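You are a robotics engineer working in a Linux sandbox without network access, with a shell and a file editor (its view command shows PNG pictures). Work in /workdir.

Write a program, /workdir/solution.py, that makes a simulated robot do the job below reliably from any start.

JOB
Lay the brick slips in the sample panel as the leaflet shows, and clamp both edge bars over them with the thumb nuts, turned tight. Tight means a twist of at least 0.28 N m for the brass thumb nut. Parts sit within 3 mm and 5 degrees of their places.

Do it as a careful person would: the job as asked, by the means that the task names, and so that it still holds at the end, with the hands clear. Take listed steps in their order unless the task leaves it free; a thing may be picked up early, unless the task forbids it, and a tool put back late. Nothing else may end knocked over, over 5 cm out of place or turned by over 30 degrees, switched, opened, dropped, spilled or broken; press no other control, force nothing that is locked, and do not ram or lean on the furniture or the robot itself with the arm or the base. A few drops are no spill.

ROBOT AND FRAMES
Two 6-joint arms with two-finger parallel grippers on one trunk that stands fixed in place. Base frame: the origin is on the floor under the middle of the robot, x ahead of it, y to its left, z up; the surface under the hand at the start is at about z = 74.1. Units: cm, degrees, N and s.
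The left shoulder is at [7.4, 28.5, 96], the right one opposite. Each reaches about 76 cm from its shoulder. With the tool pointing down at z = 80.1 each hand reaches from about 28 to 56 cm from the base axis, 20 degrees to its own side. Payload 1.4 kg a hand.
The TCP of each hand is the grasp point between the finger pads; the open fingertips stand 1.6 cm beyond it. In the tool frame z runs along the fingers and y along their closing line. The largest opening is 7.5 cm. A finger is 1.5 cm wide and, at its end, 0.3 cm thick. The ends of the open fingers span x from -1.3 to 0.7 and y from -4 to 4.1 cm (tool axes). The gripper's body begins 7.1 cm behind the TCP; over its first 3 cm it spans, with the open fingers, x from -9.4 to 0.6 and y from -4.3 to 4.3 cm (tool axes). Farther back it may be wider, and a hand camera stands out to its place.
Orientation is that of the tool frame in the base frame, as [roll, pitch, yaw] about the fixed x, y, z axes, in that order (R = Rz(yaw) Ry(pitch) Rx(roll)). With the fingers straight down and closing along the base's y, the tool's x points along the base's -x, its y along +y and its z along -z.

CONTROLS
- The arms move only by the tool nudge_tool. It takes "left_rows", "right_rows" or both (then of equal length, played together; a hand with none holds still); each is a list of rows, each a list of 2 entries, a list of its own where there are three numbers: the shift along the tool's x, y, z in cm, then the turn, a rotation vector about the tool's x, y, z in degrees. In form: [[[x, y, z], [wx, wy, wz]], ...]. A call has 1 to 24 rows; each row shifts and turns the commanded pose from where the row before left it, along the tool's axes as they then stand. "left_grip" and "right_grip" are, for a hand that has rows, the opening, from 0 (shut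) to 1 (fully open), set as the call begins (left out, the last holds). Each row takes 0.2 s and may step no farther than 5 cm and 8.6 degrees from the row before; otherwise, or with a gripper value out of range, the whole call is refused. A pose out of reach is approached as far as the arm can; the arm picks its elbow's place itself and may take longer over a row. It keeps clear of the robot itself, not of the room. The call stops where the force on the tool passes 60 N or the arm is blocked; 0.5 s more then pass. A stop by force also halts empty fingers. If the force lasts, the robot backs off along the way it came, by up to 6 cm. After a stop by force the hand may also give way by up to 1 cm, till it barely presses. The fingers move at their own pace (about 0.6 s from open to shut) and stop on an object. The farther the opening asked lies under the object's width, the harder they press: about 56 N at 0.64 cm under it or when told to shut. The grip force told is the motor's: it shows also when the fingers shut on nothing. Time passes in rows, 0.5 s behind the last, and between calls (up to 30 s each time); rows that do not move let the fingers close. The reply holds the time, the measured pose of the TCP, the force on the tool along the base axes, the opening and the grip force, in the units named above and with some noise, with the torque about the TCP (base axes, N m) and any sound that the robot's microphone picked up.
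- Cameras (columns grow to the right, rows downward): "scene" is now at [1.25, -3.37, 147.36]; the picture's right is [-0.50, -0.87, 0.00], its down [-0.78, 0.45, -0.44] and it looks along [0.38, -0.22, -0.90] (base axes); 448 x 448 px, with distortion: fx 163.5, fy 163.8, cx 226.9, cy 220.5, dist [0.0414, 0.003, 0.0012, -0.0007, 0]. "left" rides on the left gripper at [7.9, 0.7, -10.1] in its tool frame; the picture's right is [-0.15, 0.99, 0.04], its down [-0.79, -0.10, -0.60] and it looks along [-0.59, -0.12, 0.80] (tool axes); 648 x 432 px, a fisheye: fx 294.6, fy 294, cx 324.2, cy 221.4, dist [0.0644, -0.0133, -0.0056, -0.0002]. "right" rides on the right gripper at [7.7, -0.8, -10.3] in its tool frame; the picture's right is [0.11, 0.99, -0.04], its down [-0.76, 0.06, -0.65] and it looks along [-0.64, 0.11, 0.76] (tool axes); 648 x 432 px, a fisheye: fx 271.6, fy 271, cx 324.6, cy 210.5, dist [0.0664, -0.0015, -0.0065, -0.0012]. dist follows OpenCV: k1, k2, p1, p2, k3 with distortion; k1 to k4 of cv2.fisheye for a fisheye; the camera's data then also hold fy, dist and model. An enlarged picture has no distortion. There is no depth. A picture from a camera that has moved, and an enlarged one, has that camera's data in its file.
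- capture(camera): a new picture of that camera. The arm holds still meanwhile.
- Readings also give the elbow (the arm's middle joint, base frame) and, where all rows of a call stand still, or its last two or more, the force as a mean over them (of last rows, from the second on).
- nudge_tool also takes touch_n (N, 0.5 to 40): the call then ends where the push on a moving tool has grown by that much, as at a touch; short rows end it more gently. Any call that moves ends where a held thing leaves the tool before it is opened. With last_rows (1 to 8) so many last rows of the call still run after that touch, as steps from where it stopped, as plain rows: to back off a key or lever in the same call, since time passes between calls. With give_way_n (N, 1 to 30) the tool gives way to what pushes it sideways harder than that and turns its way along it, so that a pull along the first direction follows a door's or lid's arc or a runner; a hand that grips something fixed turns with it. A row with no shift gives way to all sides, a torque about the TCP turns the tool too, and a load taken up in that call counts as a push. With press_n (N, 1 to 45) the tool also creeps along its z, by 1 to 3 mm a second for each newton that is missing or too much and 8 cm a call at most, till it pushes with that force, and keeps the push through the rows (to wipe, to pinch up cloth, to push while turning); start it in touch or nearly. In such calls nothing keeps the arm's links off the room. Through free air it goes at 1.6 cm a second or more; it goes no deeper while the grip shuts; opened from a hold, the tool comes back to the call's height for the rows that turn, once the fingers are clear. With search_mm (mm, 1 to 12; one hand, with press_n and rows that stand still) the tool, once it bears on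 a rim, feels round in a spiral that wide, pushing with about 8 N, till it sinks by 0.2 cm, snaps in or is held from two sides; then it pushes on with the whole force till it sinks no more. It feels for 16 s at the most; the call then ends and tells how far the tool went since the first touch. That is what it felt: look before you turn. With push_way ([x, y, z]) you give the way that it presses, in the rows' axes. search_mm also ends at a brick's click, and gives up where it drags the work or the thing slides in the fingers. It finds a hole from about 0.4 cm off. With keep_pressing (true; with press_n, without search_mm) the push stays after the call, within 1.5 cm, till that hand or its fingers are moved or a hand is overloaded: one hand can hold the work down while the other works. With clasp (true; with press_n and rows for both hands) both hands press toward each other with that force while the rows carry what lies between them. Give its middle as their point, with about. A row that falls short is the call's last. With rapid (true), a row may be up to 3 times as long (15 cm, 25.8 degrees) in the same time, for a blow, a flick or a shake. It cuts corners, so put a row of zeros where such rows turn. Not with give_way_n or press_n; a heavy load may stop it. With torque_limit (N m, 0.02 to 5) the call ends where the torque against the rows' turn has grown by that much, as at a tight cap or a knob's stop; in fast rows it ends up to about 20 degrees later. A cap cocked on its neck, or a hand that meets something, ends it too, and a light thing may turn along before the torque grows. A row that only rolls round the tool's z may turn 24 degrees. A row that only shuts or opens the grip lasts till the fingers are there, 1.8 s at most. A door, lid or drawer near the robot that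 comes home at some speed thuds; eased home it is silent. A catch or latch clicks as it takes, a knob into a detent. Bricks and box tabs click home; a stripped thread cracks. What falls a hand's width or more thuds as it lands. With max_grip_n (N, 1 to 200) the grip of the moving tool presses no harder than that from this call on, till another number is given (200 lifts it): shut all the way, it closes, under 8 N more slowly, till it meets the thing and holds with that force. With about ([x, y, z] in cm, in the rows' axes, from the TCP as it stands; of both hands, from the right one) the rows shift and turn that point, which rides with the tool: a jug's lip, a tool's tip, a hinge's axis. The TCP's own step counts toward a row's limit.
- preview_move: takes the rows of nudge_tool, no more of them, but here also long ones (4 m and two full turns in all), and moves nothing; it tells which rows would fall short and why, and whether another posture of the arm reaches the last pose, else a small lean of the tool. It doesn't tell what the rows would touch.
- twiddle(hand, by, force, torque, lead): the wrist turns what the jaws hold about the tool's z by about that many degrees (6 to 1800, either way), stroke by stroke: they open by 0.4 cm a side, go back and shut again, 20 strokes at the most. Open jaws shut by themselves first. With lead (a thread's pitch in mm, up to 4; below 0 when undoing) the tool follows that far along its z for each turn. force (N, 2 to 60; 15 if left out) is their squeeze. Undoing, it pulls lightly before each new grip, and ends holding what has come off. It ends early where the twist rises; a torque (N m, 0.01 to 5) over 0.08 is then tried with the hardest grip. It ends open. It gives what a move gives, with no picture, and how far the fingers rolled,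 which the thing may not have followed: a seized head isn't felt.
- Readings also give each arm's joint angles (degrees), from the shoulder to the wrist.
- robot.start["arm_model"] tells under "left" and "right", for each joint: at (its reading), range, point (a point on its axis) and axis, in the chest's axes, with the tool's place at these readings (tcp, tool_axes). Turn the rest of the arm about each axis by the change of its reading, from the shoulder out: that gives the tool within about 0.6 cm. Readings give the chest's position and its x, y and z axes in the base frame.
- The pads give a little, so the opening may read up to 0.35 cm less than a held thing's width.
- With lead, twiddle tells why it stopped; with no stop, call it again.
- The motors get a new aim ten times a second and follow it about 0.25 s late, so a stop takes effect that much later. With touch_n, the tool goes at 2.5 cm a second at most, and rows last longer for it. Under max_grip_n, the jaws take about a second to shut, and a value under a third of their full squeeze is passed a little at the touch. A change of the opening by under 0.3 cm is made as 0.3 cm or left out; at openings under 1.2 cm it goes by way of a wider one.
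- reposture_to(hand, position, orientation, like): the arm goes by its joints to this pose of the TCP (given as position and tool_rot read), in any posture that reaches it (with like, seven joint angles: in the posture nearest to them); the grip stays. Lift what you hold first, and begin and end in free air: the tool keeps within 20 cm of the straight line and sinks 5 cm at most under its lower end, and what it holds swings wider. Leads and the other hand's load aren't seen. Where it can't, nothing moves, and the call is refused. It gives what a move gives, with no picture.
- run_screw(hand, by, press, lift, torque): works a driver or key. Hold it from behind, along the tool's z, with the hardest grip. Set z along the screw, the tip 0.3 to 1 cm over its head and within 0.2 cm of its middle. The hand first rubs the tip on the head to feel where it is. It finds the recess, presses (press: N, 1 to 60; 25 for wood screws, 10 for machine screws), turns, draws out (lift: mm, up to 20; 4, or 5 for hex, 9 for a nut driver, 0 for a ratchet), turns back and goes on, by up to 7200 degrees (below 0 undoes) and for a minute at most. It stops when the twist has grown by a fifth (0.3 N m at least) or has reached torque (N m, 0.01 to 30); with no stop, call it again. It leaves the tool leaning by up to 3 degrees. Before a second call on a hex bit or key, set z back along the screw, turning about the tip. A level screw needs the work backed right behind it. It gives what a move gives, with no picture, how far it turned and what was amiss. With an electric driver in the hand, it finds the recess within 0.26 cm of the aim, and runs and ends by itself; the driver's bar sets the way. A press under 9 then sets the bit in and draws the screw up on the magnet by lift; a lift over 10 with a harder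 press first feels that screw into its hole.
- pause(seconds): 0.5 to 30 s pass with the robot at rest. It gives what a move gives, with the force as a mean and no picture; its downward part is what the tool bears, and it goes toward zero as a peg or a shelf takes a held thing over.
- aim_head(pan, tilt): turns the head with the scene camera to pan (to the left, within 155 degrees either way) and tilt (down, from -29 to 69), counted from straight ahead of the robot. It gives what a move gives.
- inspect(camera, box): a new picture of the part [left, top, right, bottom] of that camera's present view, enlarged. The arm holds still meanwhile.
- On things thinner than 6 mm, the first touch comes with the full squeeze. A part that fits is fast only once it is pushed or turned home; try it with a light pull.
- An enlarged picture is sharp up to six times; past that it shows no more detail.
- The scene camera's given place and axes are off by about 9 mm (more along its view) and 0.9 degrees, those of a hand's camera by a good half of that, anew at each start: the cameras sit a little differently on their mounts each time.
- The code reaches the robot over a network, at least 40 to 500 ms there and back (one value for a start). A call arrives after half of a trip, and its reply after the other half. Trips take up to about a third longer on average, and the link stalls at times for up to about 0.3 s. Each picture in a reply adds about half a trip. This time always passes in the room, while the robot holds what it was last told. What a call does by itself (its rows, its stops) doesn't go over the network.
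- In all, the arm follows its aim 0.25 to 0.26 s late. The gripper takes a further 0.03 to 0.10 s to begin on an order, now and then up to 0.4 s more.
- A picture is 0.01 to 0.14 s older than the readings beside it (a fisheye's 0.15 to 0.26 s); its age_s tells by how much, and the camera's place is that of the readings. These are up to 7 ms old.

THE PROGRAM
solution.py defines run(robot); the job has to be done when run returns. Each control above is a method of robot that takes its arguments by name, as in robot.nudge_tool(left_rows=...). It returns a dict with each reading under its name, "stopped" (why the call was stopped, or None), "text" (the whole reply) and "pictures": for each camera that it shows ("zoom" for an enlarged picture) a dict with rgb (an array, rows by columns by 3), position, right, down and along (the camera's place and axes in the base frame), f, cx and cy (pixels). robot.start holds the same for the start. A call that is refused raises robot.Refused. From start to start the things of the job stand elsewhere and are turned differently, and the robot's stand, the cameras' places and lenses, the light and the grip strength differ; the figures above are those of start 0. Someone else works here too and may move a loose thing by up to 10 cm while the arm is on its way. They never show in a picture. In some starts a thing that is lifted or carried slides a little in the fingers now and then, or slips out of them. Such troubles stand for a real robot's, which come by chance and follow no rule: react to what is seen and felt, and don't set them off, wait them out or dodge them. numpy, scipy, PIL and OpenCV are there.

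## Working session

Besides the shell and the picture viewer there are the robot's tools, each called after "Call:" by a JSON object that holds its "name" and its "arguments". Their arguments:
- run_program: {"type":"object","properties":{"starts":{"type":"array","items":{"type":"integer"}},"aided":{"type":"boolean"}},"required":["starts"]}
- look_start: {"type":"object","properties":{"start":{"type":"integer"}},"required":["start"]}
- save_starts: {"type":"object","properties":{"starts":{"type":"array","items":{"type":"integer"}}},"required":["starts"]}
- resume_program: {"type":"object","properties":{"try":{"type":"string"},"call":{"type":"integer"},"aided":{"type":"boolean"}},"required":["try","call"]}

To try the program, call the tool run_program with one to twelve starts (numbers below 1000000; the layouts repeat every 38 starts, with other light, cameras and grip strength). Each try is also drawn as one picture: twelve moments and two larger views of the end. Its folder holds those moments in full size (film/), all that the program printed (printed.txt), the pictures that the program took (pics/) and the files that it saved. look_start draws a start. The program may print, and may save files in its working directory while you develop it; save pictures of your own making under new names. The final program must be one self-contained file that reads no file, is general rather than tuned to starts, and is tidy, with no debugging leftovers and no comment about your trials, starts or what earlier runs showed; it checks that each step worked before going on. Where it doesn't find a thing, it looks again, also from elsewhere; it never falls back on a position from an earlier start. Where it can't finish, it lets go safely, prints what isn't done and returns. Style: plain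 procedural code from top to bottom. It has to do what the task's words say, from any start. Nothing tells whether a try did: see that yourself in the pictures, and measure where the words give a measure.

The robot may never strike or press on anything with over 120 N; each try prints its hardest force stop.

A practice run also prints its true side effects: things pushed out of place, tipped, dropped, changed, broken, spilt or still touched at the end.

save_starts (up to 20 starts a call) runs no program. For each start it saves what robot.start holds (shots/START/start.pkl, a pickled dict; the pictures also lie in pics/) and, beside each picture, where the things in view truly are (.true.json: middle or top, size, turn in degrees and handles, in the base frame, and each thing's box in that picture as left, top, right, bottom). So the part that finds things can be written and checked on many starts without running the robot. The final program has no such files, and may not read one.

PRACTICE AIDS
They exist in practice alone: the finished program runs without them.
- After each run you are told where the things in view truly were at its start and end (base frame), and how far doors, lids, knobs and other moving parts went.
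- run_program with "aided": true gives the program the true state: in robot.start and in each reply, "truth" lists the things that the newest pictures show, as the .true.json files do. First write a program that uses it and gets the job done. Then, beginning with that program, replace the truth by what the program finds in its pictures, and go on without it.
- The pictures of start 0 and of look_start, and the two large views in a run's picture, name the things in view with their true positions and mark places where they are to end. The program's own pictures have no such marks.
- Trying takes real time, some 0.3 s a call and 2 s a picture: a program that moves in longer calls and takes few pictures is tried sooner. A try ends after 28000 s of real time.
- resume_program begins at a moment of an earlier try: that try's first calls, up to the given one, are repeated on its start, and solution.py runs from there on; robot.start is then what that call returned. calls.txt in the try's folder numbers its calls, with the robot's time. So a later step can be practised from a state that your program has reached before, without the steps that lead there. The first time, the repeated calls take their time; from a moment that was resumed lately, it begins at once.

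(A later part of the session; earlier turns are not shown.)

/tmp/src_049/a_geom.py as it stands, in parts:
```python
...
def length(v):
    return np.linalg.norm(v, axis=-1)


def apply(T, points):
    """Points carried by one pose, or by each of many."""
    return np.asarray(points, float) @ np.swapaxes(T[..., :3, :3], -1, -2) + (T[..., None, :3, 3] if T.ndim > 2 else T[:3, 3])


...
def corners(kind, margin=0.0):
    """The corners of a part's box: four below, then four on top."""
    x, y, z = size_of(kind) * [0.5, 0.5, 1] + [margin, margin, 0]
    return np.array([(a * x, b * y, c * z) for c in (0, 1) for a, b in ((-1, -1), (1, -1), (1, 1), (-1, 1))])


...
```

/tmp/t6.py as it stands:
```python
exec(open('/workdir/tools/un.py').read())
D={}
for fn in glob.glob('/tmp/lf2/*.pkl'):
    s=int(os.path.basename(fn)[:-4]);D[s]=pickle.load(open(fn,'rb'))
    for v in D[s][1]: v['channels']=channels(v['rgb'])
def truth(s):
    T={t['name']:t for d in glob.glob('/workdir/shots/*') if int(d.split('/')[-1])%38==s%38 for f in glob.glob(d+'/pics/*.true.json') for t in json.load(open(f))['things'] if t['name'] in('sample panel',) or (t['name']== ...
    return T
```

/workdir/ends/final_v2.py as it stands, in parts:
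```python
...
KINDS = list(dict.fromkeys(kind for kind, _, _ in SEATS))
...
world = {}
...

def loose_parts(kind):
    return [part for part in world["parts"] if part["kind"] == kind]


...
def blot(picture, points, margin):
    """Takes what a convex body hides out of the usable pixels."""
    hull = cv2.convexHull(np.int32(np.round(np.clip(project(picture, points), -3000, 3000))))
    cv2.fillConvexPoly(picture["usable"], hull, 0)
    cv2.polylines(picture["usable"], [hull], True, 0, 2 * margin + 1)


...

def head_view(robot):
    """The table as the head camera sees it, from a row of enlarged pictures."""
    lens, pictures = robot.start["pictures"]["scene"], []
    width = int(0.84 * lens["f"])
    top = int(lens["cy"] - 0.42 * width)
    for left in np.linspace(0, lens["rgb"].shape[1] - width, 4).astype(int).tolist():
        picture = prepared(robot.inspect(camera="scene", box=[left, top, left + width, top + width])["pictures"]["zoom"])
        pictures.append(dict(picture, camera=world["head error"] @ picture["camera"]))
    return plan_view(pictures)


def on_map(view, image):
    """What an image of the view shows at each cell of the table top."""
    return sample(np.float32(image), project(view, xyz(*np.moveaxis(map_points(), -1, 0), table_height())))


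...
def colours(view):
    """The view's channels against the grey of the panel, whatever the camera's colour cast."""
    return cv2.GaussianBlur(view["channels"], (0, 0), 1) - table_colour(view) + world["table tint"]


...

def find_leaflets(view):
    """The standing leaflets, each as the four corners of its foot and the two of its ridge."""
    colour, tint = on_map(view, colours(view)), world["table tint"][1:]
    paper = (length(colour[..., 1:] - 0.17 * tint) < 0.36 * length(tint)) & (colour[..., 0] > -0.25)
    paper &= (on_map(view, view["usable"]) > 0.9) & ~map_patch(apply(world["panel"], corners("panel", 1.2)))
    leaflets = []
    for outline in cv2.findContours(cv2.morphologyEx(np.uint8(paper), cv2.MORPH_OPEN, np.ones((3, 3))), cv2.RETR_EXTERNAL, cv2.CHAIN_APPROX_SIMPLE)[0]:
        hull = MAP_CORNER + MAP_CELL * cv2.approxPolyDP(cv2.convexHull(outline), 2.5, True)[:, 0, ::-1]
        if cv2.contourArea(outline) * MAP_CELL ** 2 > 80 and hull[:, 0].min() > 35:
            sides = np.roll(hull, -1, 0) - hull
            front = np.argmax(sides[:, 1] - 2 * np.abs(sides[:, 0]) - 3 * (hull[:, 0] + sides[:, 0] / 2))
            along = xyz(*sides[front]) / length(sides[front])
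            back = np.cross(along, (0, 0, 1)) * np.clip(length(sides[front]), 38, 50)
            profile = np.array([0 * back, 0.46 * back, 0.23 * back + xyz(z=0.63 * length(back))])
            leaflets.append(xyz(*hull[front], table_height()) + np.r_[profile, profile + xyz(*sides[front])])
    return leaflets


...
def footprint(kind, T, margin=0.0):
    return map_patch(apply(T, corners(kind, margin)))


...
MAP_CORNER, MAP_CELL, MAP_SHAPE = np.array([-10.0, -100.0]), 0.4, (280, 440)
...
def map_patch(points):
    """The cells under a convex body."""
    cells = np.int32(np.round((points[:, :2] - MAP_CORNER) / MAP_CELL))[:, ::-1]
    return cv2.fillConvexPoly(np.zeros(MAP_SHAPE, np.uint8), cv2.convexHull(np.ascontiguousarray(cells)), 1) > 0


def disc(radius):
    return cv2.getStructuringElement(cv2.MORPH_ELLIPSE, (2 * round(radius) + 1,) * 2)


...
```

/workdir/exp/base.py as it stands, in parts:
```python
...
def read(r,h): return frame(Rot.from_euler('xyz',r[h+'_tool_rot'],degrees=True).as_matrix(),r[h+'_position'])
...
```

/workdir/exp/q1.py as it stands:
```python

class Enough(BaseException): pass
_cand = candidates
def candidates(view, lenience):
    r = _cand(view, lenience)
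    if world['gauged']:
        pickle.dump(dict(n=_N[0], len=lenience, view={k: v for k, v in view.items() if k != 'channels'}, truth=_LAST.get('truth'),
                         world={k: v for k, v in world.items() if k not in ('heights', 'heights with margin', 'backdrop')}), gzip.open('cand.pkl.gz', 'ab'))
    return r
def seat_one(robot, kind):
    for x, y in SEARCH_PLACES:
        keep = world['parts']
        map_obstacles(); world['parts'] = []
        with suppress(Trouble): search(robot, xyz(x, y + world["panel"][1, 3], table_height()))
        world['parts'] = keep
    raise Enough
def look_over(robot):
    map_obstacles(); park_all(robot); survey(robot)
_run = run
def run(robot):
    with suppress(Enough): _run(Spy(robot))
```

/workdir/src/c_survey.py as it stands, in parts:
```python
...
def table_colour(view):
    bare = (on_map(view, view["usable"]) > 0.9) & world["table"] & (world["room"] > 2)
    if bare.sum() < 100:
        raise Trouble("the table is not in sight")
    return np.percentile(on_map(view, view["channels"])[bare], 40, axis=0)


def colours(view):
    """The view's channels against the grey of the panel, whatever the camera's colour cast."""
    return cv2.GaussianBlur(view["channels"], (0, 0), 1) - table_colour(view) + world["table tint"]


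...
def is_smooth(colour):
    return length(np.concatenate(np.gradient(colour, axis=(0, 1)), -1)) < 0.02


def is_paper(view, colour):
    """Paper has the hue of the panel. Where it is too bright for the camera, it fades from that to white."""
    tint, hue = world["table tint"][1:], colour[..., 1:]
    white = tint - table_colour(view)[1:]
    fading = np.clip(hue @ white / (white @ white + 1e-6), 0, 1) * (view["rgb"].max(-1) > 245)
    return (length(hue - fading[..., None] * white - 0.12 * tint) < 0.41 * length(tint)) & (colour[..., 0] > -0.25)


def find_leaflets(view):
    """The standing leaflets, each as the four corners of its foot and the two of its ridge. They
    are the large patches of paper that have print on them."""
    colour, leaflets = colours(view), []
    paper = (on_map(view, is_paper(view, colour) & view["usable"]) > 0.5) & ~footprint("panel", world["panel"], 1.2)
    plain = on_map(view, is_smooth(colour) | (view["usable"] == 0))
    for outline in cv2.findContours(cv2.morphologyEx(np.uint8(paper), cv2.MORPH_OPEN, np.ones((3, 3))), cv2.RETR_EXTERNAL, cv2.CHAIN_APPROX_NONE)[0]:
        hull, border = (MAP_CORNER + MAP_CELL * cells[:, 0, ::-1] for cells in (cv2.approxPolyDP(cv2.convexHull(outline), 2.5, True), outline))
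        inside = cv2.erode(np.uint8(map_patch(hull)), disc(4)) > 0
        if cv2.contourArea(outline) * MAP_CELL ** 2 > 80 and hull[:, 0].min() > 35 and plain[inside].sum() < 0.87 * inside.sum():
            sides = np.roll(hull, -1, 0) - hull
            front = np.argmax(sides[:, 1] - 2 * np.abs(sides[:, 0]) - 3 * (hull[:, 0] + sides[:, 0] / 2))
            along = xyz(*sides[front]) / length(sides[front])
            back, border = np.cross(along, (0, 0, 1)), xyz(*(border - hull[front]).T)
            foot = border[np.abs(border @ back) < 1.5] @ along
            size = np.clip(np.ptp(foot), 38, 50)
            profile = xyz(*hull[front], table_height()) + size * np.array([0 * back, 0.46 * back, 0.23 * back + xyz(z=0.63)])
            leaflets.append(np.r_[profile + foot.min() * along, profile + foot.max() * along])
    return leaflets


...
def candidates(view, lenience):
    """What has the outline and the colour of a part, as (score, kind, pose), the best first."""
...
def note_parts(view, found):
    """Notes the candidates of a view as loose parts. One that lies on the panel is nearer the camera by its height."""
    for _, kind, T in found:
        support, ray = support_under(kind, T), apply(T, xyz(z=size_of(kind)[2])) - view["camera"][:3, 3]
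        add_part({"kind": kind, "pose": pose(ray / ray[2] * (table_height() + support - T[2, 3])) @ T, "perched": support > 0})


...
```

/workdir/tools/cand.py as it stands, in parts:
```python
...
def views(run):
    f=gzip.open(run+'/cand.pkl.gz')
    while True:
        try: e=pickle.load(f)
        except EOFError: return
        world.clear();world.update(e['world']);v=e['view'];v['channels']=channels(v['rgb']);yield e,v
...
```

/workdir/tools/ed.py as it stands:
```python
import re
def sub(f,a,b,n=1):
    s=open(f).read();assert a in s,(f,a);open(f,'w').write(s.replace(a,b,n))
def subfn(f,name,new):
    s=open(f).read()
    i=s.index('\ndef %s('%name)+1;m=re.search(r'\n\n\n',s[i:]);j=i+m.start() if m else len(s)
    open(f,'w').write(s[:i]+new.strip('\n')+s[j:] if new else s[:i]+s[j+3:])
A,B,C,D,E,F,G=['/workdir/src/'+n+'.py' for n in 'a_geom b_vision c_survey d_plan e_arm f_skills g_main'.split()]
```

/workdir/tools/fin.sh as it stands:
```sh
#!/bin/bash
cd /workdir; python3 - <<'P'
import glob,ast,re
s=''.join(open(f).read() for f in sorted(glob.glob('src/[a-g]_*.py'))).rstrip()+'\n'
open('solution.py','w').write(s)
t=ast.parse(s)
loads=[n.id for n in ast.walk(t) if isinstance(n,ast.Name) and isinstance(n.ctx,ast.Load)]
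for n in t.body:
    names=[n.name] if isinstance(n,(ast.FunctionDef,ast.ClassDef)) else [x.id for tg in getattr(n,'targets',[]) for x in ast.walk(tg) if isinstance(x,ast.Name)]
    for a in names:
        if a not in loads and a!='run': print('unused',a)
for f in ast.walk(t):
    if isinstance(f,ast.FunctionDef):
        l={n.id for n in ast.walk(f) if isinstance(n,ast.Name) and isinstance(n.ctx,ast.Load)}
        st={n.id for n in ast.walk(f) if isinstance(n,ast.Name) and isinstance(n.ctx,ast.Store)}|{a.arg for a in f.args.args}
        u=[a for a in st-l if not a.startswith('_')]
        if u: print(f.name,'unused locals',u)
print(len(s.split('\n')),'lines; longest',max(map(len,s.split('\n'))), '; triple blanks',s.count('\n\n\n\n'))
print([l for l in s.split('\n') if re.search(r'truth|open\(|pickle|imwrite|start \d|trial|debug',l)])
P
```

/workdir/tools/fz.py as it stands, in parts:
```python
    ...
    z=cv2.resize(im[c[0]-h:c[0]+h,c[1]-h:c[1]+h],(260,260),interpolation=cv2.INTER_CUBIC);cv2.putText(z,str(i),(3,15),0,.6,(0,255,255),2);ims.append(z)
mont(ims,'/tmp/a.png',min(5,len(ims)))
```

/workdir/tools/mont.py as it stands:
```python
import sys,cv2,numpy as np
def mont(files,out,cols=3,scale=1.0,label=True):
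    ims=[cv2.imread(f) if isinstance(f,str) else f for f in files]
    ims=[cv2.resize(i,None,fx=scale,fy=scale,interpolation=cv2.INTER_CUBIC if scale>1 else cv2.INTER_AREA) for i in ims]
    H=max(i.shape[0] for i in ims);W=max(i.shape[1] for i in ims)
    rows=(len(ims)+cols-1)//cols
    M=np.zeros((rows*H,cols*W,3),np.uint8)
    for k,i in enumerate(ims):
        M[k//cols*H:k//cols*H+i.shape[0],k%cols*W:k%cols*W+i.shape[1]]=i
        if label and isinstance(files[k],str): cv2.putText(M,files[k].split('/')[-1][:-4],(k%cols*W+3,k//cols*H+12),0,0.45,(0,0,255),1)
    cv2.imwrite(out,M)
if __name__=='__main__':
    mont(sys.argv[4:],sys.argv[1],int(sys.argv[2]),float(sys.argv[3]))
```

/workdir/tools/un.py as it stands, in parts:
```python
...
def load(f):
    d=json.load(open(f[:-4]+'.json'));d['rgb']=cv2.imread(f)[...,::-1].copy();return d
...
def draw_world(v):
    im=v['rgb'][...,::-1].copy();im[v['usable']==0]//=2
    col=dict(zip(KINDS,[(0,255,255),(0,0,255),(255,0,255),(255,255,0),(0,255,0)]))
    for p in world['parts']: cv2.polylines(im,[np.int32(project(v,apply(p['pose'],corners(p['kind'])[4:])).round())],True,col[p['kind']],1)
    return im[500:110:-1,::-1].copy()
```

```bash
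cd /workdir; cat > /tmp/t9.py <<'E'
exec(open('/tmp/t6.py').read())
import copy
old={};exec(open('/workdir/ends/final_v2.py').read(),old)
ims=[];pl=[];marg=[]
for s in sorted(D,key=lambda s:s%38):
    w,V=D[s];view=V[0];res=[]
    for g in (old,globals()):
        g['world'].clear();g['world'].update(copy.deepcopy(w))
        g['head_view']=lambda r: dict(view,usable=view['usable'].copy())
        g['survey'](None);res.append([len(g['loose_parts'](k)) for k in KINDS])
    if res[0]!=res[1] or sum(res[1])<12: print(s,s%38,*res)
    v=head_view(None)
    colour=colours(v)
    paper = (on_map(view, is_paper(view, colour) & view["usable"]) > 0.5) & ~footprint("panel", world["panel"], 1.2)
    plain = on_map(view, is_smooth(colour) | (view["usable"] == 0))
    for outline in cv2.findContours(cv2.morphologyEx(np.uint8(paper), cv2.MORPH_OPEN, np.ones((3, 3))), cv2.RETR_EXTERNAL, cv2.CHAIN_APPROX_NONE)[0]:
        hull=MAP_CORNER + MAP_CELL *cv2.approxPolyDP(cv2.convexHull(outline), 2.5, True)[:,0,::-1]
        inside = cv2.erode(np.uint8(map_patch(hull)), disc(4)) > 0
        if cv2.contourArea(outline) * MAP_CELL ** 2 > 80 and hull[:, 0].min() > 35:
            pl.append((round(float(plain[inside].mean()),2),s,int(hull[:,1].mean()-w['panel'][1,3])))
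            if abs(hull[:,1].mean()-w['panel'][1,3])<30: marg.append((round(float(paper[inside].mean()),2),s))
    for lf in world['leaflets']: blot(v,lf,3)
    if s>=38: ims.append(draw_world(v)[:300]);cv2.putText(ims[-1],str(s),(5,40),0,1.4,(0,0,255),3)
print(sorted(pl)[-14:]);print(sorted(marg)[:8])
mont(ims,'/tmp/a.png',4,.42)
E
time python3 /tmp/t9.py
```

```text
1 1 [2, 2, 4, 2, 2] [2, 2, 3, 2, 2]
4 4 [2, 1, 4, 2, 2] [2, 1, 4, 2, 2]
120 6 [2, 2, 4, 2, 2] [2, 2, 3, 2, 2]
6 6 [2, 2, 4, 2, 2] [2, 2, 3, 2, 2]
313 9 [2, 1, 4, 0, 2] [2, 1, 4, 0, 2]
9 9 [2, 2, 4, 0, 2] [2, 2, 4, 0, 2]
351 9 [2, 1, 4, 0, 2] [2, 1, 4, 0, 2]
389 9 [2, 1, 4, 0, 2] [2, 1, 4, 0, 2]
396 16 [2, 2, 4, 1, 2] [2, 2, 4, 1, 2]
1004 16 [2, 2, 4, 1, 2] [2, 2, 4, 1, 2]
358 16 [2, 2, 4, 1, 2] [2, 2, 4, 1, 2]
1015 27 [2, 2, 3, 2, 2] [2, 2, 4, 2, 2]
32 32 [2, 2, 4, 1, 2] [2, 2, 4, 1, 2]
1020 32 [2, 2, 4, 0, 2] [2, 2, 4, 0, 2]
34 34 [2, 2, 4, 1, 2] [2, 2, 4, 1, 2]
[(0.72, 231, -4), (0.72, 1012, -1), (0.74, 5, -7), (0.75, 1019, 83), (0.76, 17, 85), (0.76, 1002, 81), (0.77, 29, 85), (0.92, 1018, 0), (0.95, 1014, 78), (1.0, 13, -64), (1.0, 21, -78), (1.0, 21, -61), (1.0, 36, -61), (1.0, 1015, -59)]
[(0.57, 389), (0.67, 29), (0.67, 36), (0.67, 133), (0.68, 257), (0.68, 1007), (0.68, 1015), (0.69, 74)]
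real	7m44.471s
user	9m35.949s
sys	0m8.315s
```

View /tmp/a.png

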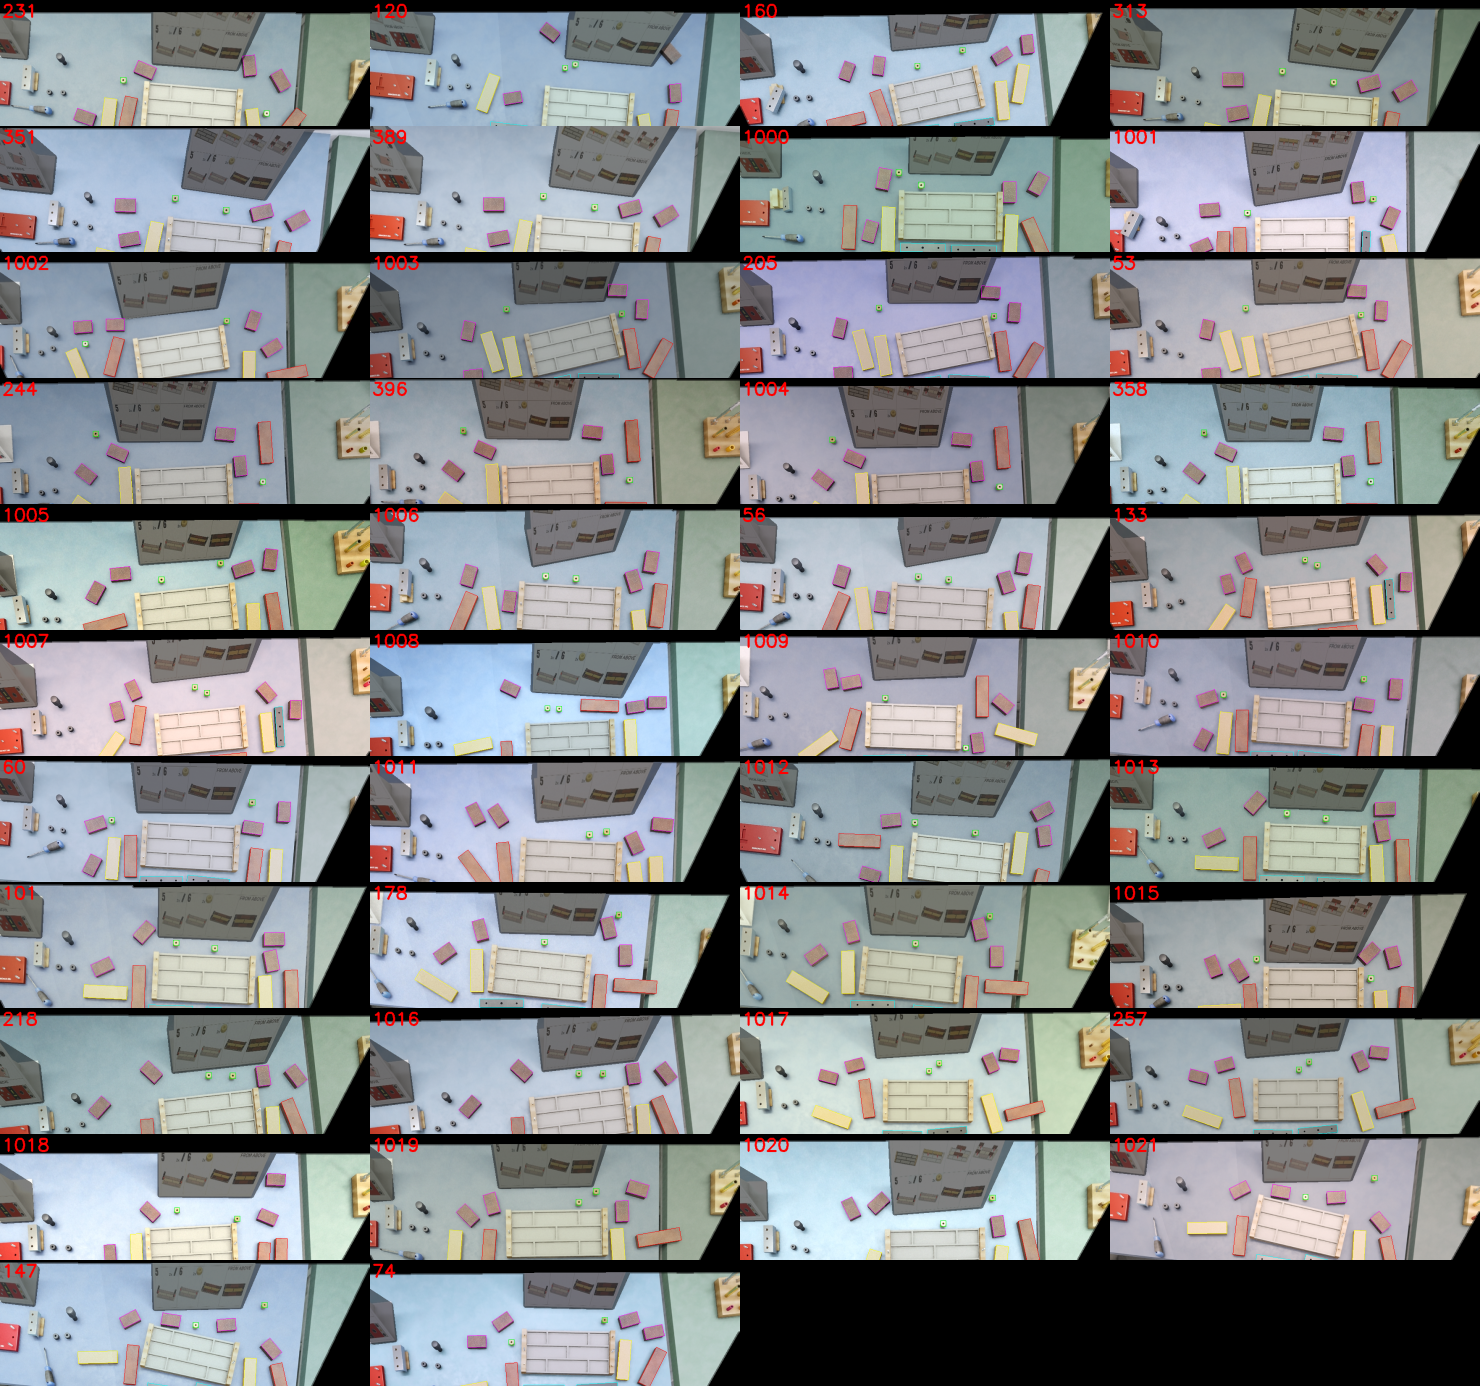

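```bash
cd /workdir; cat > /tmp/t8.py <<'E'
exec(open('/tmp/t6.py').read())
ims=[]
for s,k in ((1018,0),(1018,2),(1001,0),(1020,0),(389,0),(1017,0),(1008,0)):
    w,V=D[s];world.clear();world.update(w);view=V[k]
    colour=colours(view);tint=w['table tint'][1:]
    paper = is_paper(view,colour)
    old = (length(colour[..., 1:] - 0.17 * tint) < 0.36 * length(tint)) & (colour[..., 0] > -0.25)
    im=view['rgb'][...,::-1].copy();a=im.copy();a[paper]=(0,0,255);a[paper&~old]=(0,160,255)
    print(s,tint,tint-table_colour(view)[1:])
    for i in (im,a):
        i=i[500:150:-1,::-1].copy();cv2.putText(i,str(s),(5,30),0,1,(0,255,0),2);ims.append(i)
mont(ims,'/tmp/a.png',2,.62)
E
python3 /tmp/t8.py
```

```text
1018 [-0.21 -0.13] [-0.08 -0.03]
1018 [-0.21 -0.13] [-0.08 -0.03]
1001 [-0.16 -0.1 ] [-0.02 -0.07]
1020 [-0.15 -0.14] [0.02 0.04]
389 [-0.14 -0.08] [0.01 0.02]
1017 [-0.16 -0.1 ] [-0.11 -0.01]
1008 [-0.21 -0.15] [0.08 0.08]
```

View /tmp/a.png

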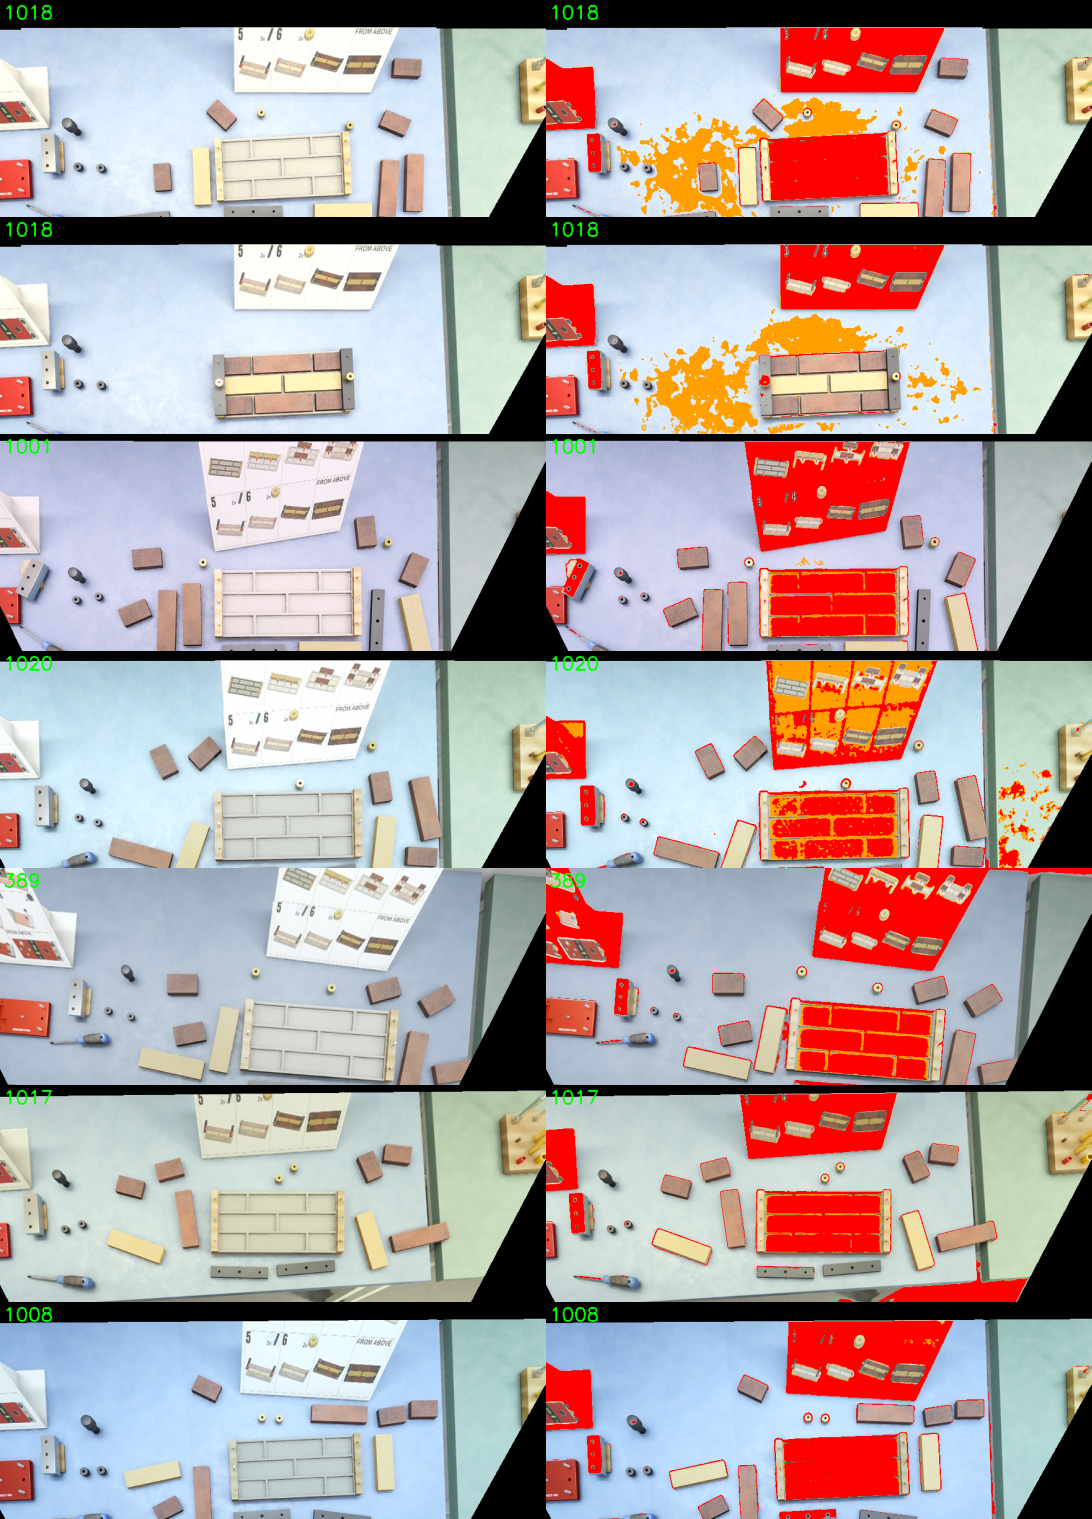

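```bash
cd /workdir; cat > /tmp/t10.py <<'E'
exec(open('/tmp/t6.py').read())
S={}
for s in sorted(D):
    w,V=D[s];world.clear();world.update(w);view=V[-1]
    colour=colours(view);L=find_leaflets(view)
    lf=[l for l in L if abs(l[:,1].mean()-w['panel'][1,3])<40][0]
    face=dict(view,usable=np.ones_like(view['usable']));blot(face,lf[[0,2,3,5]],0)
    inner=(cv2.erode(1-face['usable'],disc(4))>0)&is_smooth(colour)&(view['usable']>0)
    allm=dict(view,usable=np.ones_like(view['usable']));blot(allm,lf,6);blot(allm,apply(w['panel'],corners('panel',2)),3)
    outer=(cv2.dilate(1-face['usable'],disc(40))>0)&(allm['usable']>0)&is_smooth(colour)&(view['usable']>0)
    tint=w['table tint'][1:];white=tint-table_colour(view)[1:]
    S[s]=(tint,white,colour[inner],view['rgb'][inner],colour[outer],view['rgb'][outer])
pickle.dump(S,open('/tmp/S.pkl','wb'))
E
python3 /tmp/t10.py; cat > /tmp/t11.py <<'E'
import pickle,numpy as np,itertools
S=pickle.load(open('/tmp/S.pkl','rb'));length=lambda v:np.linalg.norm(v,axis=-1)
def test(tint,white,c,rgb,off,tol,th):
    hue=c[:,1:];own=(np.clip(hue@white/(white@white+1e-6),0,1)*(rgb.max(-1)>th))[:,None]*white
    return ((length(hue-own-off*(tint-own))<tol*length(tint-own))&(c[:,0]>-.25)).mean()
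for off,tol,th in itertools.product((0,.06,.12),(.25,.3,.36,.42),(235,245)):
    a=sorted((round(float(test(t,w,ci[::5],ri[::5],off,tol,th)),2),s) for s,(t,w,ci,ri,co,ro) in S.items())
    b=sorted((round(float(test(t,w,co[::5],ro[::5],off,tol,th)),2),s) for s,(t,w,ci,ri,co,ro) in S.items())
    print(off,tol,th,a[:3],b[-3:])
E
python3 /tmp/t11.py
```

```text
0 0.25 235 [(0.15, 10), (0.58, 1007), (0.89, 133)] [(0.0, 1021), (0.01, 351), (0.01, 389)]
0 0.25 245 [(0.15, 10), (0.57, 1007), (0.75, 19)] [(0.0, 1021), (0.01, 351), (0.01, 389)]
0 0.3 235 [(0.79, 10), (0.88, 1007), (0.89, 133)] [(0.0, 1021), (0.01, 351), (0.01, 389)]
0 0.3 245 [(0.79, 10), (0.87, 1007), (0.89, 133)] [(0.0, 1021), (0.01, 351), (0.01, 389)]
0 0.36 235 [(0.89, 133), (0.89, 160), (0.9, 29)] [(0.0, 1021), (0.01, 351), (0.01, 389)]
0 0.36 245 [(0.89, 133), (0.89, 160), (0.9, 29)] [(0.0, 1021), (0.01, 351), (0.01, 389)]
0 0.42 235 [(0.91, 29), (0.91, 133), (0.91, 1007)] [(0.0, 1021), (0.01, 351), (0.01, 389)]
0 0.42 245 [(0.9, 1007), (0.91, 29), (0.91, 133)] [(0.0, 1021), (0.01, 351), (0.01, 389)]
0.06 0.25 235 [(0.14, 1007), (0.86, 10), (0.89, 133)] [(0.0, 1021), (0.01, 351), (0.01, 389)]
0.06 0.25 245 [(0.14, 1007), (0.86, 10), (0.89, 133)] [(0.0, 1021), (0.01, 351), (0.01, 389)]
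0.06 0.3 235 [(0.49, 1007), (0.89, 133), (0.89, 160)] [(0.0, 1021), (0.01, 351), (0.01, 389)]
0.06 0.3 245 [(0.48, 1007), (0.89, 133), (0.89, 160)] [(0.0, 1021), (0.01, 351), (0.01, 389)]
0.06 0.36 235 [(0.88, 1007), (0.89, 133), (0.89, 160)] [(0.0, 1021), (0.01, 351), (0.01, 389)]
0.06 0.36 245 [(0.87, 1007), (0.89, 133), (0.89, 160)] [(0.0, 1021), (0.01, 351), (0.01, 389)]
0.06 0.42 235 [(0.89, 133), (0.89, 160), (0.9, 29)] [(0.0, 1021), (0.01, 351), (0.01, 389)]
0.06 0.42 245 [(0.89, 133), (0.89, 160), (0.9, 29)] [(0.0, 1021), (0.01, 351), (0.01, 389)]
0.12 0.25 235 [(0.01, 1007), (0.54, 37), (0.76, 205)] [(0.0, 1021), (0.01, 351), (0.01, 389)]
0.12 0.25 245 [(0.01, 1007), (0.54, 37), (0.76, 205)] [(0.0, 1021), (0.01, 351), (0.01, 389)]
0.12 0.3 235 [(0.1, 1007), (0.89, 133), (0.89, 160)] [(0.0, 1021), (0.01, 351), (0.01, 389)]
0.12 0.3 245 [(0.09, 1007), (0.89, 133), (0.89, 160)] [(0.0, 1021), (0.01, 351), (0.01, 389)]
0.12 0.36 235 [(0.49, 1007), (0.89, 133), (0.89, 160)] [(0.0, 1021), (0.01, 351), (0.01, 389)]
0.12 0.36 245 [(0.48, 1007), (0.89, 133), (0.89, 160)] [(0.0, 1021), (0.01, 351), (0.01, 389)]
0.12 0.42 235 [(0.88, 1007), (0.89, 133), (0.89, 160)] [(0.01, 37), (0.01, 351), (0.01, 389)]
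0.12 0.42 245 [(0.87, 1007), (0.89, 133), (0.89, 160)] [(0.01, 37), (0.01, 351), (0.01, 389)]
```

```bash
cd /workdir; cat > /tmp/e2.py <<'E'
exec(open('/workdir/tools/ed.py').read())
subfn(C,'is_paper','''
def is_paper(view, colour):
    """Paper has the hue of the panel. Where it is too bright for the camera, it fades from that to white."""
    tint, hue = world["table tint"][1:], colour[..., 1:]
    white = tint - table_colour(view)[1:]
    fading = np.clip(hue @ white / (white @ white + 1e-6), 0, 1) * (view["rgb"].max(-1) > 240)
    paper = fading[..., None] * white
    return (length(hue - paper) < 0.43 * length(tint - paper)) & (colour[..., 0] > -0.25)
''')
sub(C,'''            foot = border[np.abs(border @ back) < 1.5] @ along
            size = np.clip(np.ptp(foot), 38, 50)
''','''            first, last = np.percentile(border[np.abs(border @ back) < 1.2] @ along, [2, 98])
            size = np.clip(last - first, 38, 50)
''')
sub(C,'profile + foot.min() * along, profile + foot.max() * along','profile + first * along, profile + last * along')
E
python3 /tmp/e2.py; cat > /tmp/t12.py <<'E'
exec(open('/tmp/t6.py').read())
import copy
old={};exec(open('/workdir/ends/final_v2.py').read(),old)
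rows=[]
for s in sorted(D,key=lambda s:s%38):
    w,V=D[s]
    for k,view in enumerate(V):
        R=[]
        for g in (old,globals()):
            g['world'].clear();g['world'].update(w)
            L=g['find_leaflets'](view);R.append([l for l in L if abs(l[:,1].mean()-w['panel'][1,3])<40])
        if len(R[1])!=1 or len([l for l in L if l[:,1].mean()-w['panel'][1,3]<70])!=1: print('odd',s,k,[l[[0,3],:2] for l in L])
        if R[0]: 
            d=(R[1][0]-R[0][0])[[0,3],:2].ravel();rows.append(d)
            if np.abs(d).max()>1: print(s,k,d)
print(np.median(rows,0),np.mean(rows,0),np.percentile(rows,[5,95],axis=0))
for s in (1,6,120,1015,27,15,205,1003,53,3,231):
    w,V=D[s];view=V[0];out=[]
    for g in (old,globals()):
        g['world'].clear();g['world'].update(copy.deepcopy(w))
        g['head_view']=lambda r: dict(view,usable=view['usable'].copy())
        g['survey'](None);v=g['head_view'](None)
        for lf in g['world']['leaflets']: blot(v,lf,3)
        out.append(sorted(round(float(g['share'](v,v['usable'],p['kind'],p['pose'])),2) for p in g['loose_parts']('half slip')))
    print(s,out)
E
python3 /tmp/t12.py
```

```text
60 0 [0.   0.52 0.4  2.01]
60 1 [0.   0.13 0.4  1.2 ]
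60 2 [0.   0.13 0.4  1.6 ]
1011 0 [ 0.02 -0.29 -0.09  3.86]
178 1 [0.01 0.15 0.8  3.21]
178 2 [0.   0.52 0.8  4.01]
[ 0.01  0.03  0.01 -0.02] [ 0.05 -0.03  0.11 -0.03] [[-0.01 -0.67 -0.4  -0.51]
 [ 0.4   0.46  0.41  0.07]]
1 [[0.93, 1.0, 1.0, 1.0], [0.95, 1.0, 1.0, 1.0]]
6 [[1.0, 1.0, 1.0, 1.0], [0.97, 1.0, 1.0, 1.0]]
120 [[0.98, 1.0, 1.0, 1.0], [0.98, 1.0, 1.0, 1.0]]
1015 [[1.0, 1.0, 1.0], [1.0, 1.0, 1.0, 1.0]]
27 [[1.0, 1.0, 1.0, 1.0], [1.0, 1.0, 1.0, 1.0]]
15 [[0.97, 1.0, 1.0, 1.0], [0.98, 1.0, 1.0, 1.0]]
205 [[0.99, 1.0, 1.0, 1.0], [0.99, 1.0, 1.0, 1.0]]
1003 [[0.97, 1.0, 1.0, 1.0], [0.97, 1.0, 1.0, 1.0]]
53 [[0.98, 1.0, 1.0, 1.0], [0.98, 1.0, 1.0, 1.0]]
3 [[0.99, 1.0, 1.0, 1.0], [0.99, 1.0, 1.0, 1.0]]
231 [[0.99, 1.0, 1.0, 1.0], [1.0, 1.0, 1.0, 1.0]]
```

```bash
cd /workdir; cat tools/mk.sh; tools/mk.sh exp/q1.py; tail -5 solution.py
```

```text
#!/bin/bash
# mk.sh exp [state.pkl]
cd /workdir; cat src/[a-g]_*.py dev/hooks.py $1 > solution.py
if [ -n "$2" ]; then python3 -c "
import zlib,base64,sys
print('\nimport zlib,base64\nSTATE=zlib.decompress(base64.b64decode(%r))'%base64.b64encode(zlib.compress(open('$2','rb').read())))" >> solution.py; fi
cd /tmp; python3 -c "exec(open('/workdir/solution.py').read())"
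def look_over(robot):
    map_obstacles(); park_all(robot); survey(robot)
_run = run
def run(robot):
    with suppress(Enough): _run(Spy(robot))
```

Call:
{"name": "run_program", "arguments": {"starts": [39,44,91], "aided": true}}

```text
start 39: the program ran to its end; ended at 306 s after 101 calls; force stops 0; side effects: none; picture: runs/066_start39/film.png
truly, at the start (base frame, cm): sample panel middle [42.6, -17.7, 76.9], turned -84.0 degrees; yellow brick slip middle [34.6, 29.2, 75.3], turned 86.0 degrees; yellow brick slip middle [38.9, -58.4, 75.3], turned 16.0 degrees; red brick slip middle [33.5, 13.3, 75.3], turned -1.0 degrees; red brick slip middle [39.3, -47.7, 75.3], turned -1.0 degrees; brown half slip middle [45.6, 26.9, 75.3], turned -179.0 degrees; brown half slip middle [62.5, 18.1, 75.3], turned -18.0 degrees; brown half slip middle [71.1, -43.6, 75.3], turned 169.0 degrees; brown half slip middle [59.6, -58.6, 75.3], turned 84.0 degrees; edge bar middle [24.1, -5.2, 75.0], turned 6.0 degrees; edge bar middle [28.3, -31.0, 75.0], turned 8.0 degrees; brass thumb nut middle [59.0, -15.8, 75.3], turned 70.0 degrees; brass thumb nut middle [60.0, -20.7, 75.3], turned 54.0 degrees; fence nut middle [39.2, 45.9, 75.2], turned -129.0 degrees
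truly, at the end (base frame, cm): sample panel middle [42.6, -17.7, 76.9], turned -84.0 degrees; yellow brick slip middle [34.6, 29.2, 75.3], turned 86.0 degrees; yellow brick slip middle [38.8, -58.2, 75.3], turned 15.0 degrees; red brick slip middle [33.5, 13.3, 75.3], turned -1.0 degrees; red brick slip middle [39.3, -47.7, 75.3], turned -1.0 degrees; brown half slip middle [45.6, 26.9, 75.3], turned -179.0 degrees; brown half slip middle [62.5, 18.1, 75.3], turned -18.0 degrees; brown half slip middle [71.1, -43.6, 75.3], turned 169.0 degrees; brown half slip middle [59.6, -58.6, 75.3], turned 84.0 degrees; edge bar middle [24.1, -5.2, 75.0], turned 6.0 degrees; edge bar middle [28.3, -31.0, 75.0], turned 8.0 degrees; brass thumb nut middle [59.0, -15.8, 75.3], turned 70.0 degrees; brass thumb nut middle [60.0, -20.7, 75.3], turned 54.0 degrees; fence nut middle [39.2, 45.9, 75.2], turned -129.0 degrees; handle knob middle [50.5, 53.5, 76.8], turned -136.0 degrees; fence nut middle [38.5, 52.4, 75.2], turned -25.0 degrees

start 44: the program ran to its end; ended at 313 s after 100 calls; force stops 0; side effects: none; picture: runs/066_start44/film.png
truly, at the start (base frame, cm): sample panel middle [37.1, -26.7, 76.8], turned -95.0 degrees; yellow brick slip middle [45.7, 20.8, 75.5], turned -20.0 degrees; yellow brick slip middle [26.5, -54.9, 75.5], turned 10.0 degrees; red brick slip middle [28.8, -66.2, 75.5], turned 171.0 degrees; red brick slip middle [21.7, -39.3, 75.5], turned -96.0 degrees; brown half slip middle [75.1, -8.8, 75.5], turned -128.0 degrees; brown half slip middle [43.4, 9.0, 75.5], turned -80.0 degrees; brown half slip middle [64.9, -66.7, 75.5], turned -138.0 degrees; brown half slip middle [45.8, -68.7, 75.5], turned 3.0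 degrees; edge bar middle [22.2, -17.3, 75.3], turned -4.0 degrees; edge bar middle [29.2, 10.4, 75.3], turned -7.0 degrees; brass thumb nut middle [57.7, -16.1, 75.5], turned 34.0 degrees; brass thumb nut middle [59.4, -20.9, 75.5], turned 169.0 degrees; fence nut middle [49.3, 30.7, 75.5], turned -110.0 degrees
truly, at the end (base frame, cm): sample panel middle [37.1, -26.7, 76.8], turned -95.0 degrees; yellow brick slip middle [45.7, 20.8, 75.5], turned -20.0 degrees; yellow brick slip middle [26.5, -54.9, 75.5], turned 10.0 degrees; red brick slip middle [28.8, -66.1, 75.5], turned 171.0 degrees; red brick slip middle [21.7, -39.3, 75.5], turned -96.0 degrees; brown half slip middle [75.1, -8.8, 75.5], turned -128.0 degrees; brown half slip middle [43.4, 9.0, 75.5], turned -80.0 degrees; brown half slip middle [64.9, -66.7, 75.5], turned -138.0 degrees; brown half slip middle [45.8, -68.7, 75.5], turned 3.0 degrees; edge bar middle [22.2, -17.3, 75.3], turned -4.0 degrees; edge bar middle [29.2, 10.4, 75.3], turned -7.0 degrees; brass thumb nut middle [57.7, -16.1, 75.5], turned 34.0 degrees; brass thumb nut middle [59.4, -20.9, 75.5], turned 169.0 degrees; leaflet middle [70.7, -37.9, 87.7], turned -95.0 degrees

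start 91: the program ran to its end; ended at 282 s after 102 calls; force stops 0; side effects: none; picture: runs/066_start91/film.png
truly, at the start (base frame, cm): sample panel middle [45.7, -20.7, 75.5], turned 102.0 degrees; yellow brick slip middle [41.0, 8.5, 74.1], turned 11.0 degrees; yellow brick slip middle [43.7, 18.2, 74.1], turned 16.0 degrees; red brick slip middle [39.1, -60.9, 74.1], turned -30.0 degrees; red brick slip middle [44.0, -48.5, 74.1], turned 9.0 degrees; brown half slip middle [54.0, 29.6, 74.1], turned 168.0 degrees; brown half slip middle [32.5, 27.6, 74.1], turned -85.0 degrees; brown half slip middle [72.0, -42.2, 74.1], turned -92.0 degrees; brown half slip middle [62.7, -53.7, 74.1], turned 177.0 degrees; edge bar middle [28.4, -9.9, 73.8], turned 11.0 degrees; edge bar middle [30.5, -32.7, 73.8], turned -2.0 degrees; brass thumb nut middle [63.9, 11.0, 74.1], turned 0.0 degrees; brass thumb nut middle [60.6, -43.9, 74.1], turned -98.0 degrees; fence nut middle [41.8, 42.5, 74.1], turned -56.0 degrees; cross screwdriver middle [24.3, 51.9, 74.9], turned 77.0 degrees; fence nut middle [43.7, 50.2, 74.1], turned -108.0 degrees
truly, at the end (base frame, cm): sample panel middle [45.7, -20.7, 75.5], turned 102.0 degrees; yellow brick slip middle [41.0, 8.5, 74.1], turned 11.0 degrees; yellow brick slip middle [43.7, 18.2, 74.1], turned 16.0 degrees; red brick slip middle [39.1, -60.9, 74.1], turned -30.0 degrees; red brick slip middle [44.0, -48.5, 74.1], turned 9.0 degrees; brown half slip middle [54.0, 29.6, 74.1], turned 168.0 degrees; brown half slip middle [32.5, 27.6, 74.1], turned -85.0 degrees; brown half slip middle [72.0, -42.2, 74.1], turned -92.0 degrees; brown half slip middle [62.7, -53.7, 74.1], turned 177.0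 degrees; edge bar middle [28.4, -9.9, 73.8], turned 11.0 degrees; edge bar middle [30.5, -32.7, 73.8], turned -2.0 degrees; brass thumb nut middle [63.9, 11.0, 74.1], turned 0.0 degrees; brass thumb nut middle [60.6, -43.9, 74.1], turned -98.0 degrees; cross screwdriver middle [24.3, 51.9, 74.9], turned 77.0 degrees; leaflet middle [77.0, -14.5, 86.5], turned -89.0 degrees
```

```bash
cd /workdir; tools/fin.sh; cat > /tmp/t13.py <<'E'
__name__='x'
exec(open('/workdir/tools/un.py').read())
exec(open('/workdir/tools/cand.py').read())
ims=[]
for run in sorted(glob.glob('/workdir/runs/066_*')):
    allp=[]
    for i,(e,view) in enumerate(views(run)):
        world['parts']=[];note_parts(view,candidates(view,e['len']))
        print(run[-2:],i,view['camera'][:3,3].round(),[(p['kind'][:4],*p['pose'][:2,3].round().astype(int).tolist()) for p in world['parts']])
        if i and view['camera'][0,3]>45 and view['camera'][1,3]<-45: ims.append(draw_world(view)[:,440:])
mont(ims,'/tmp/a.png',3,1)
E
python3 /tmp/t13.py
```

```text
1924 lines; longest 157 ; triple blanks 0
[]
39 0 [  3.   0. 148.] [('red ', 40, -47), ('half', 71, -43), ('half', 60, -58), ('half', 62, 19), ('yell', 39, -58), ('edge', 24, -5), ('edge', 29, -31), ('thum', 60, -20), ('red ', 33, 13), ('thum', 59, -15), ('yell', 34, 29), ('half', 45, 27)]
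39 1 [ 24. -44. 104.] [('edge', 28, -31), ('edge', 15, -25)]
39 2 [ 19. -21. 103.] [('edge', 24, -5)]
39 3 [ 19. -40. 104.] [('red ', 40, -47), ('yell', 40, -58)]
39 4 [ 28.  34. 104.] [('red ', 33, 14)]
39 5 [ 27. -48. 103.] [('yell', 39, -58), ('red ', 40, -47)]
39 6 [ 25. -34. 104.] [('red ', 40, -47), ('yell', 39, -58), ('edge', 29, -31), ('thum', 60, -20), ('edge', 24, -5)]
39 7 [ 29. -17. 103.] [('thum', 59, -15), ('thum', 60, -20), ('edge', 24, -5)]
39 8 [ 24.  22. 104.] [('yell', 34, 30), ('red ', 33, 14), ('edge', 24, -4)]
39 9 [ 37. -30. 104.] [('half', 60, -58), ('red ', 40, -47)]
39 10 [ 37.  29. 104.] [('half', 45, 28), ('half', 62, 19), ('red ', 33, 14)]
44 0 [  3.  -0. 148.] [('yell', 26, -55), ('half', 74, -8), ('half', 45, -68), ('red ', 21, -39), ('yell', 45, 21), ('half', 65, -66), ('half', 42, 9), ('red ', 28, -66), ('thum', 59, -20), ('thum', 57, -16), ('edge', 22, -17), ('edge', 28, 11)]
44 1 [ 27. -24. 105.] [('red ', 21, -39)]
44 2 [ 28. -28. 105.] [('edge', 22, -17)]
44 3 [ 18. -48. 105.] [('half', 45, -68), ('red ', 28, -66), ('yell', 26, -55)]
44 4 [ 28.  24. 105.] [('half', 42, 10), ('edge', 28, 11)]
44 5 [ 25. -50. 105.] [('yell', 26, -55), ('red ', 28, -66), ('half', 45, -68)]
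44 6 [ 25. -35. 105.] [('yell', 26, -55), ('red ', 28, -66), ('red ', 21, -39), ('thum', 57, -16)]
44 7 [ 24. -19. 105.] [('half', 42, 9), ('thum', 57, -16), ('edge', 28, 11), ('edge', 22, -17)]
44 8 [ 26.  17. 105.] [('half', 42, 10), ('edge', 21, -17), ('edge', 28, 11)]
44 9 [ 37. -32. 105.] [('thum', 59, -21), ('thum', 57, -16), ('half', 45, -67)]
44 10 [ 37. -22. 105.] [('thum', 59, -21), ('half', 42, 9), ('thum', 57, -16)]
91 0 [  3.   0. 148.] [('half', 71, -42), ('red ', 38, -61), ('half', 61, -54), ('yell', 40, 8), ('half', 53, 29), ('yell', 43, 18), ('edge', 29, -33), ('edge', 27, -10), ('red ', 43, -49), ('thum', 59, -44), ('half', 31, 27), ('thum', 63, 11)]
91 1 [ 22. -19. 103.] [('edge', 29, -33)]
91 2 [ 27. -21. 103.] [('yell', 40, 8), ('edge', 27, -10)]
91 3 [ 18. -44. 103.] [('red ', 38, -61), ('red ', 43, -49)]
91 4 [ 27.  30. 102.] []
91 5 [ 27. -52. 103.] [('red ', 38, -61), ('red ', 43, -49)]
91 6 [ 26. -38. 103.] [('red ', 43, -49), ('red ', 38, -61), ('edge', 29, -33), ('edge', 27, -10)]
91 7 [ 30. -20. 103.] [('edge', 27, -10)]
91 8 [ 26.  17. 102.] [('half', 31, 27), ('edge', 27, -10), ('yell', 40, 8)]
91 9 [ 37. -34. 103.] [('red ', 43, -49), ('half', 61, -54)]Traceback (most recent call last):
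  File "/tmp/t13.py", line 11, in <module>
    mont(ims,'/tmp/a.png',3,1)
    ~~~~^^^^^^^^^^^^^^^^^^^^^^
  File "/workdir/tools/mont.py", line 5, in mont
    H=max(i.shape[0] for i in ims);W=max(i.shape[1] for i in ims)
ValueError: max() iterable argument is empty
```

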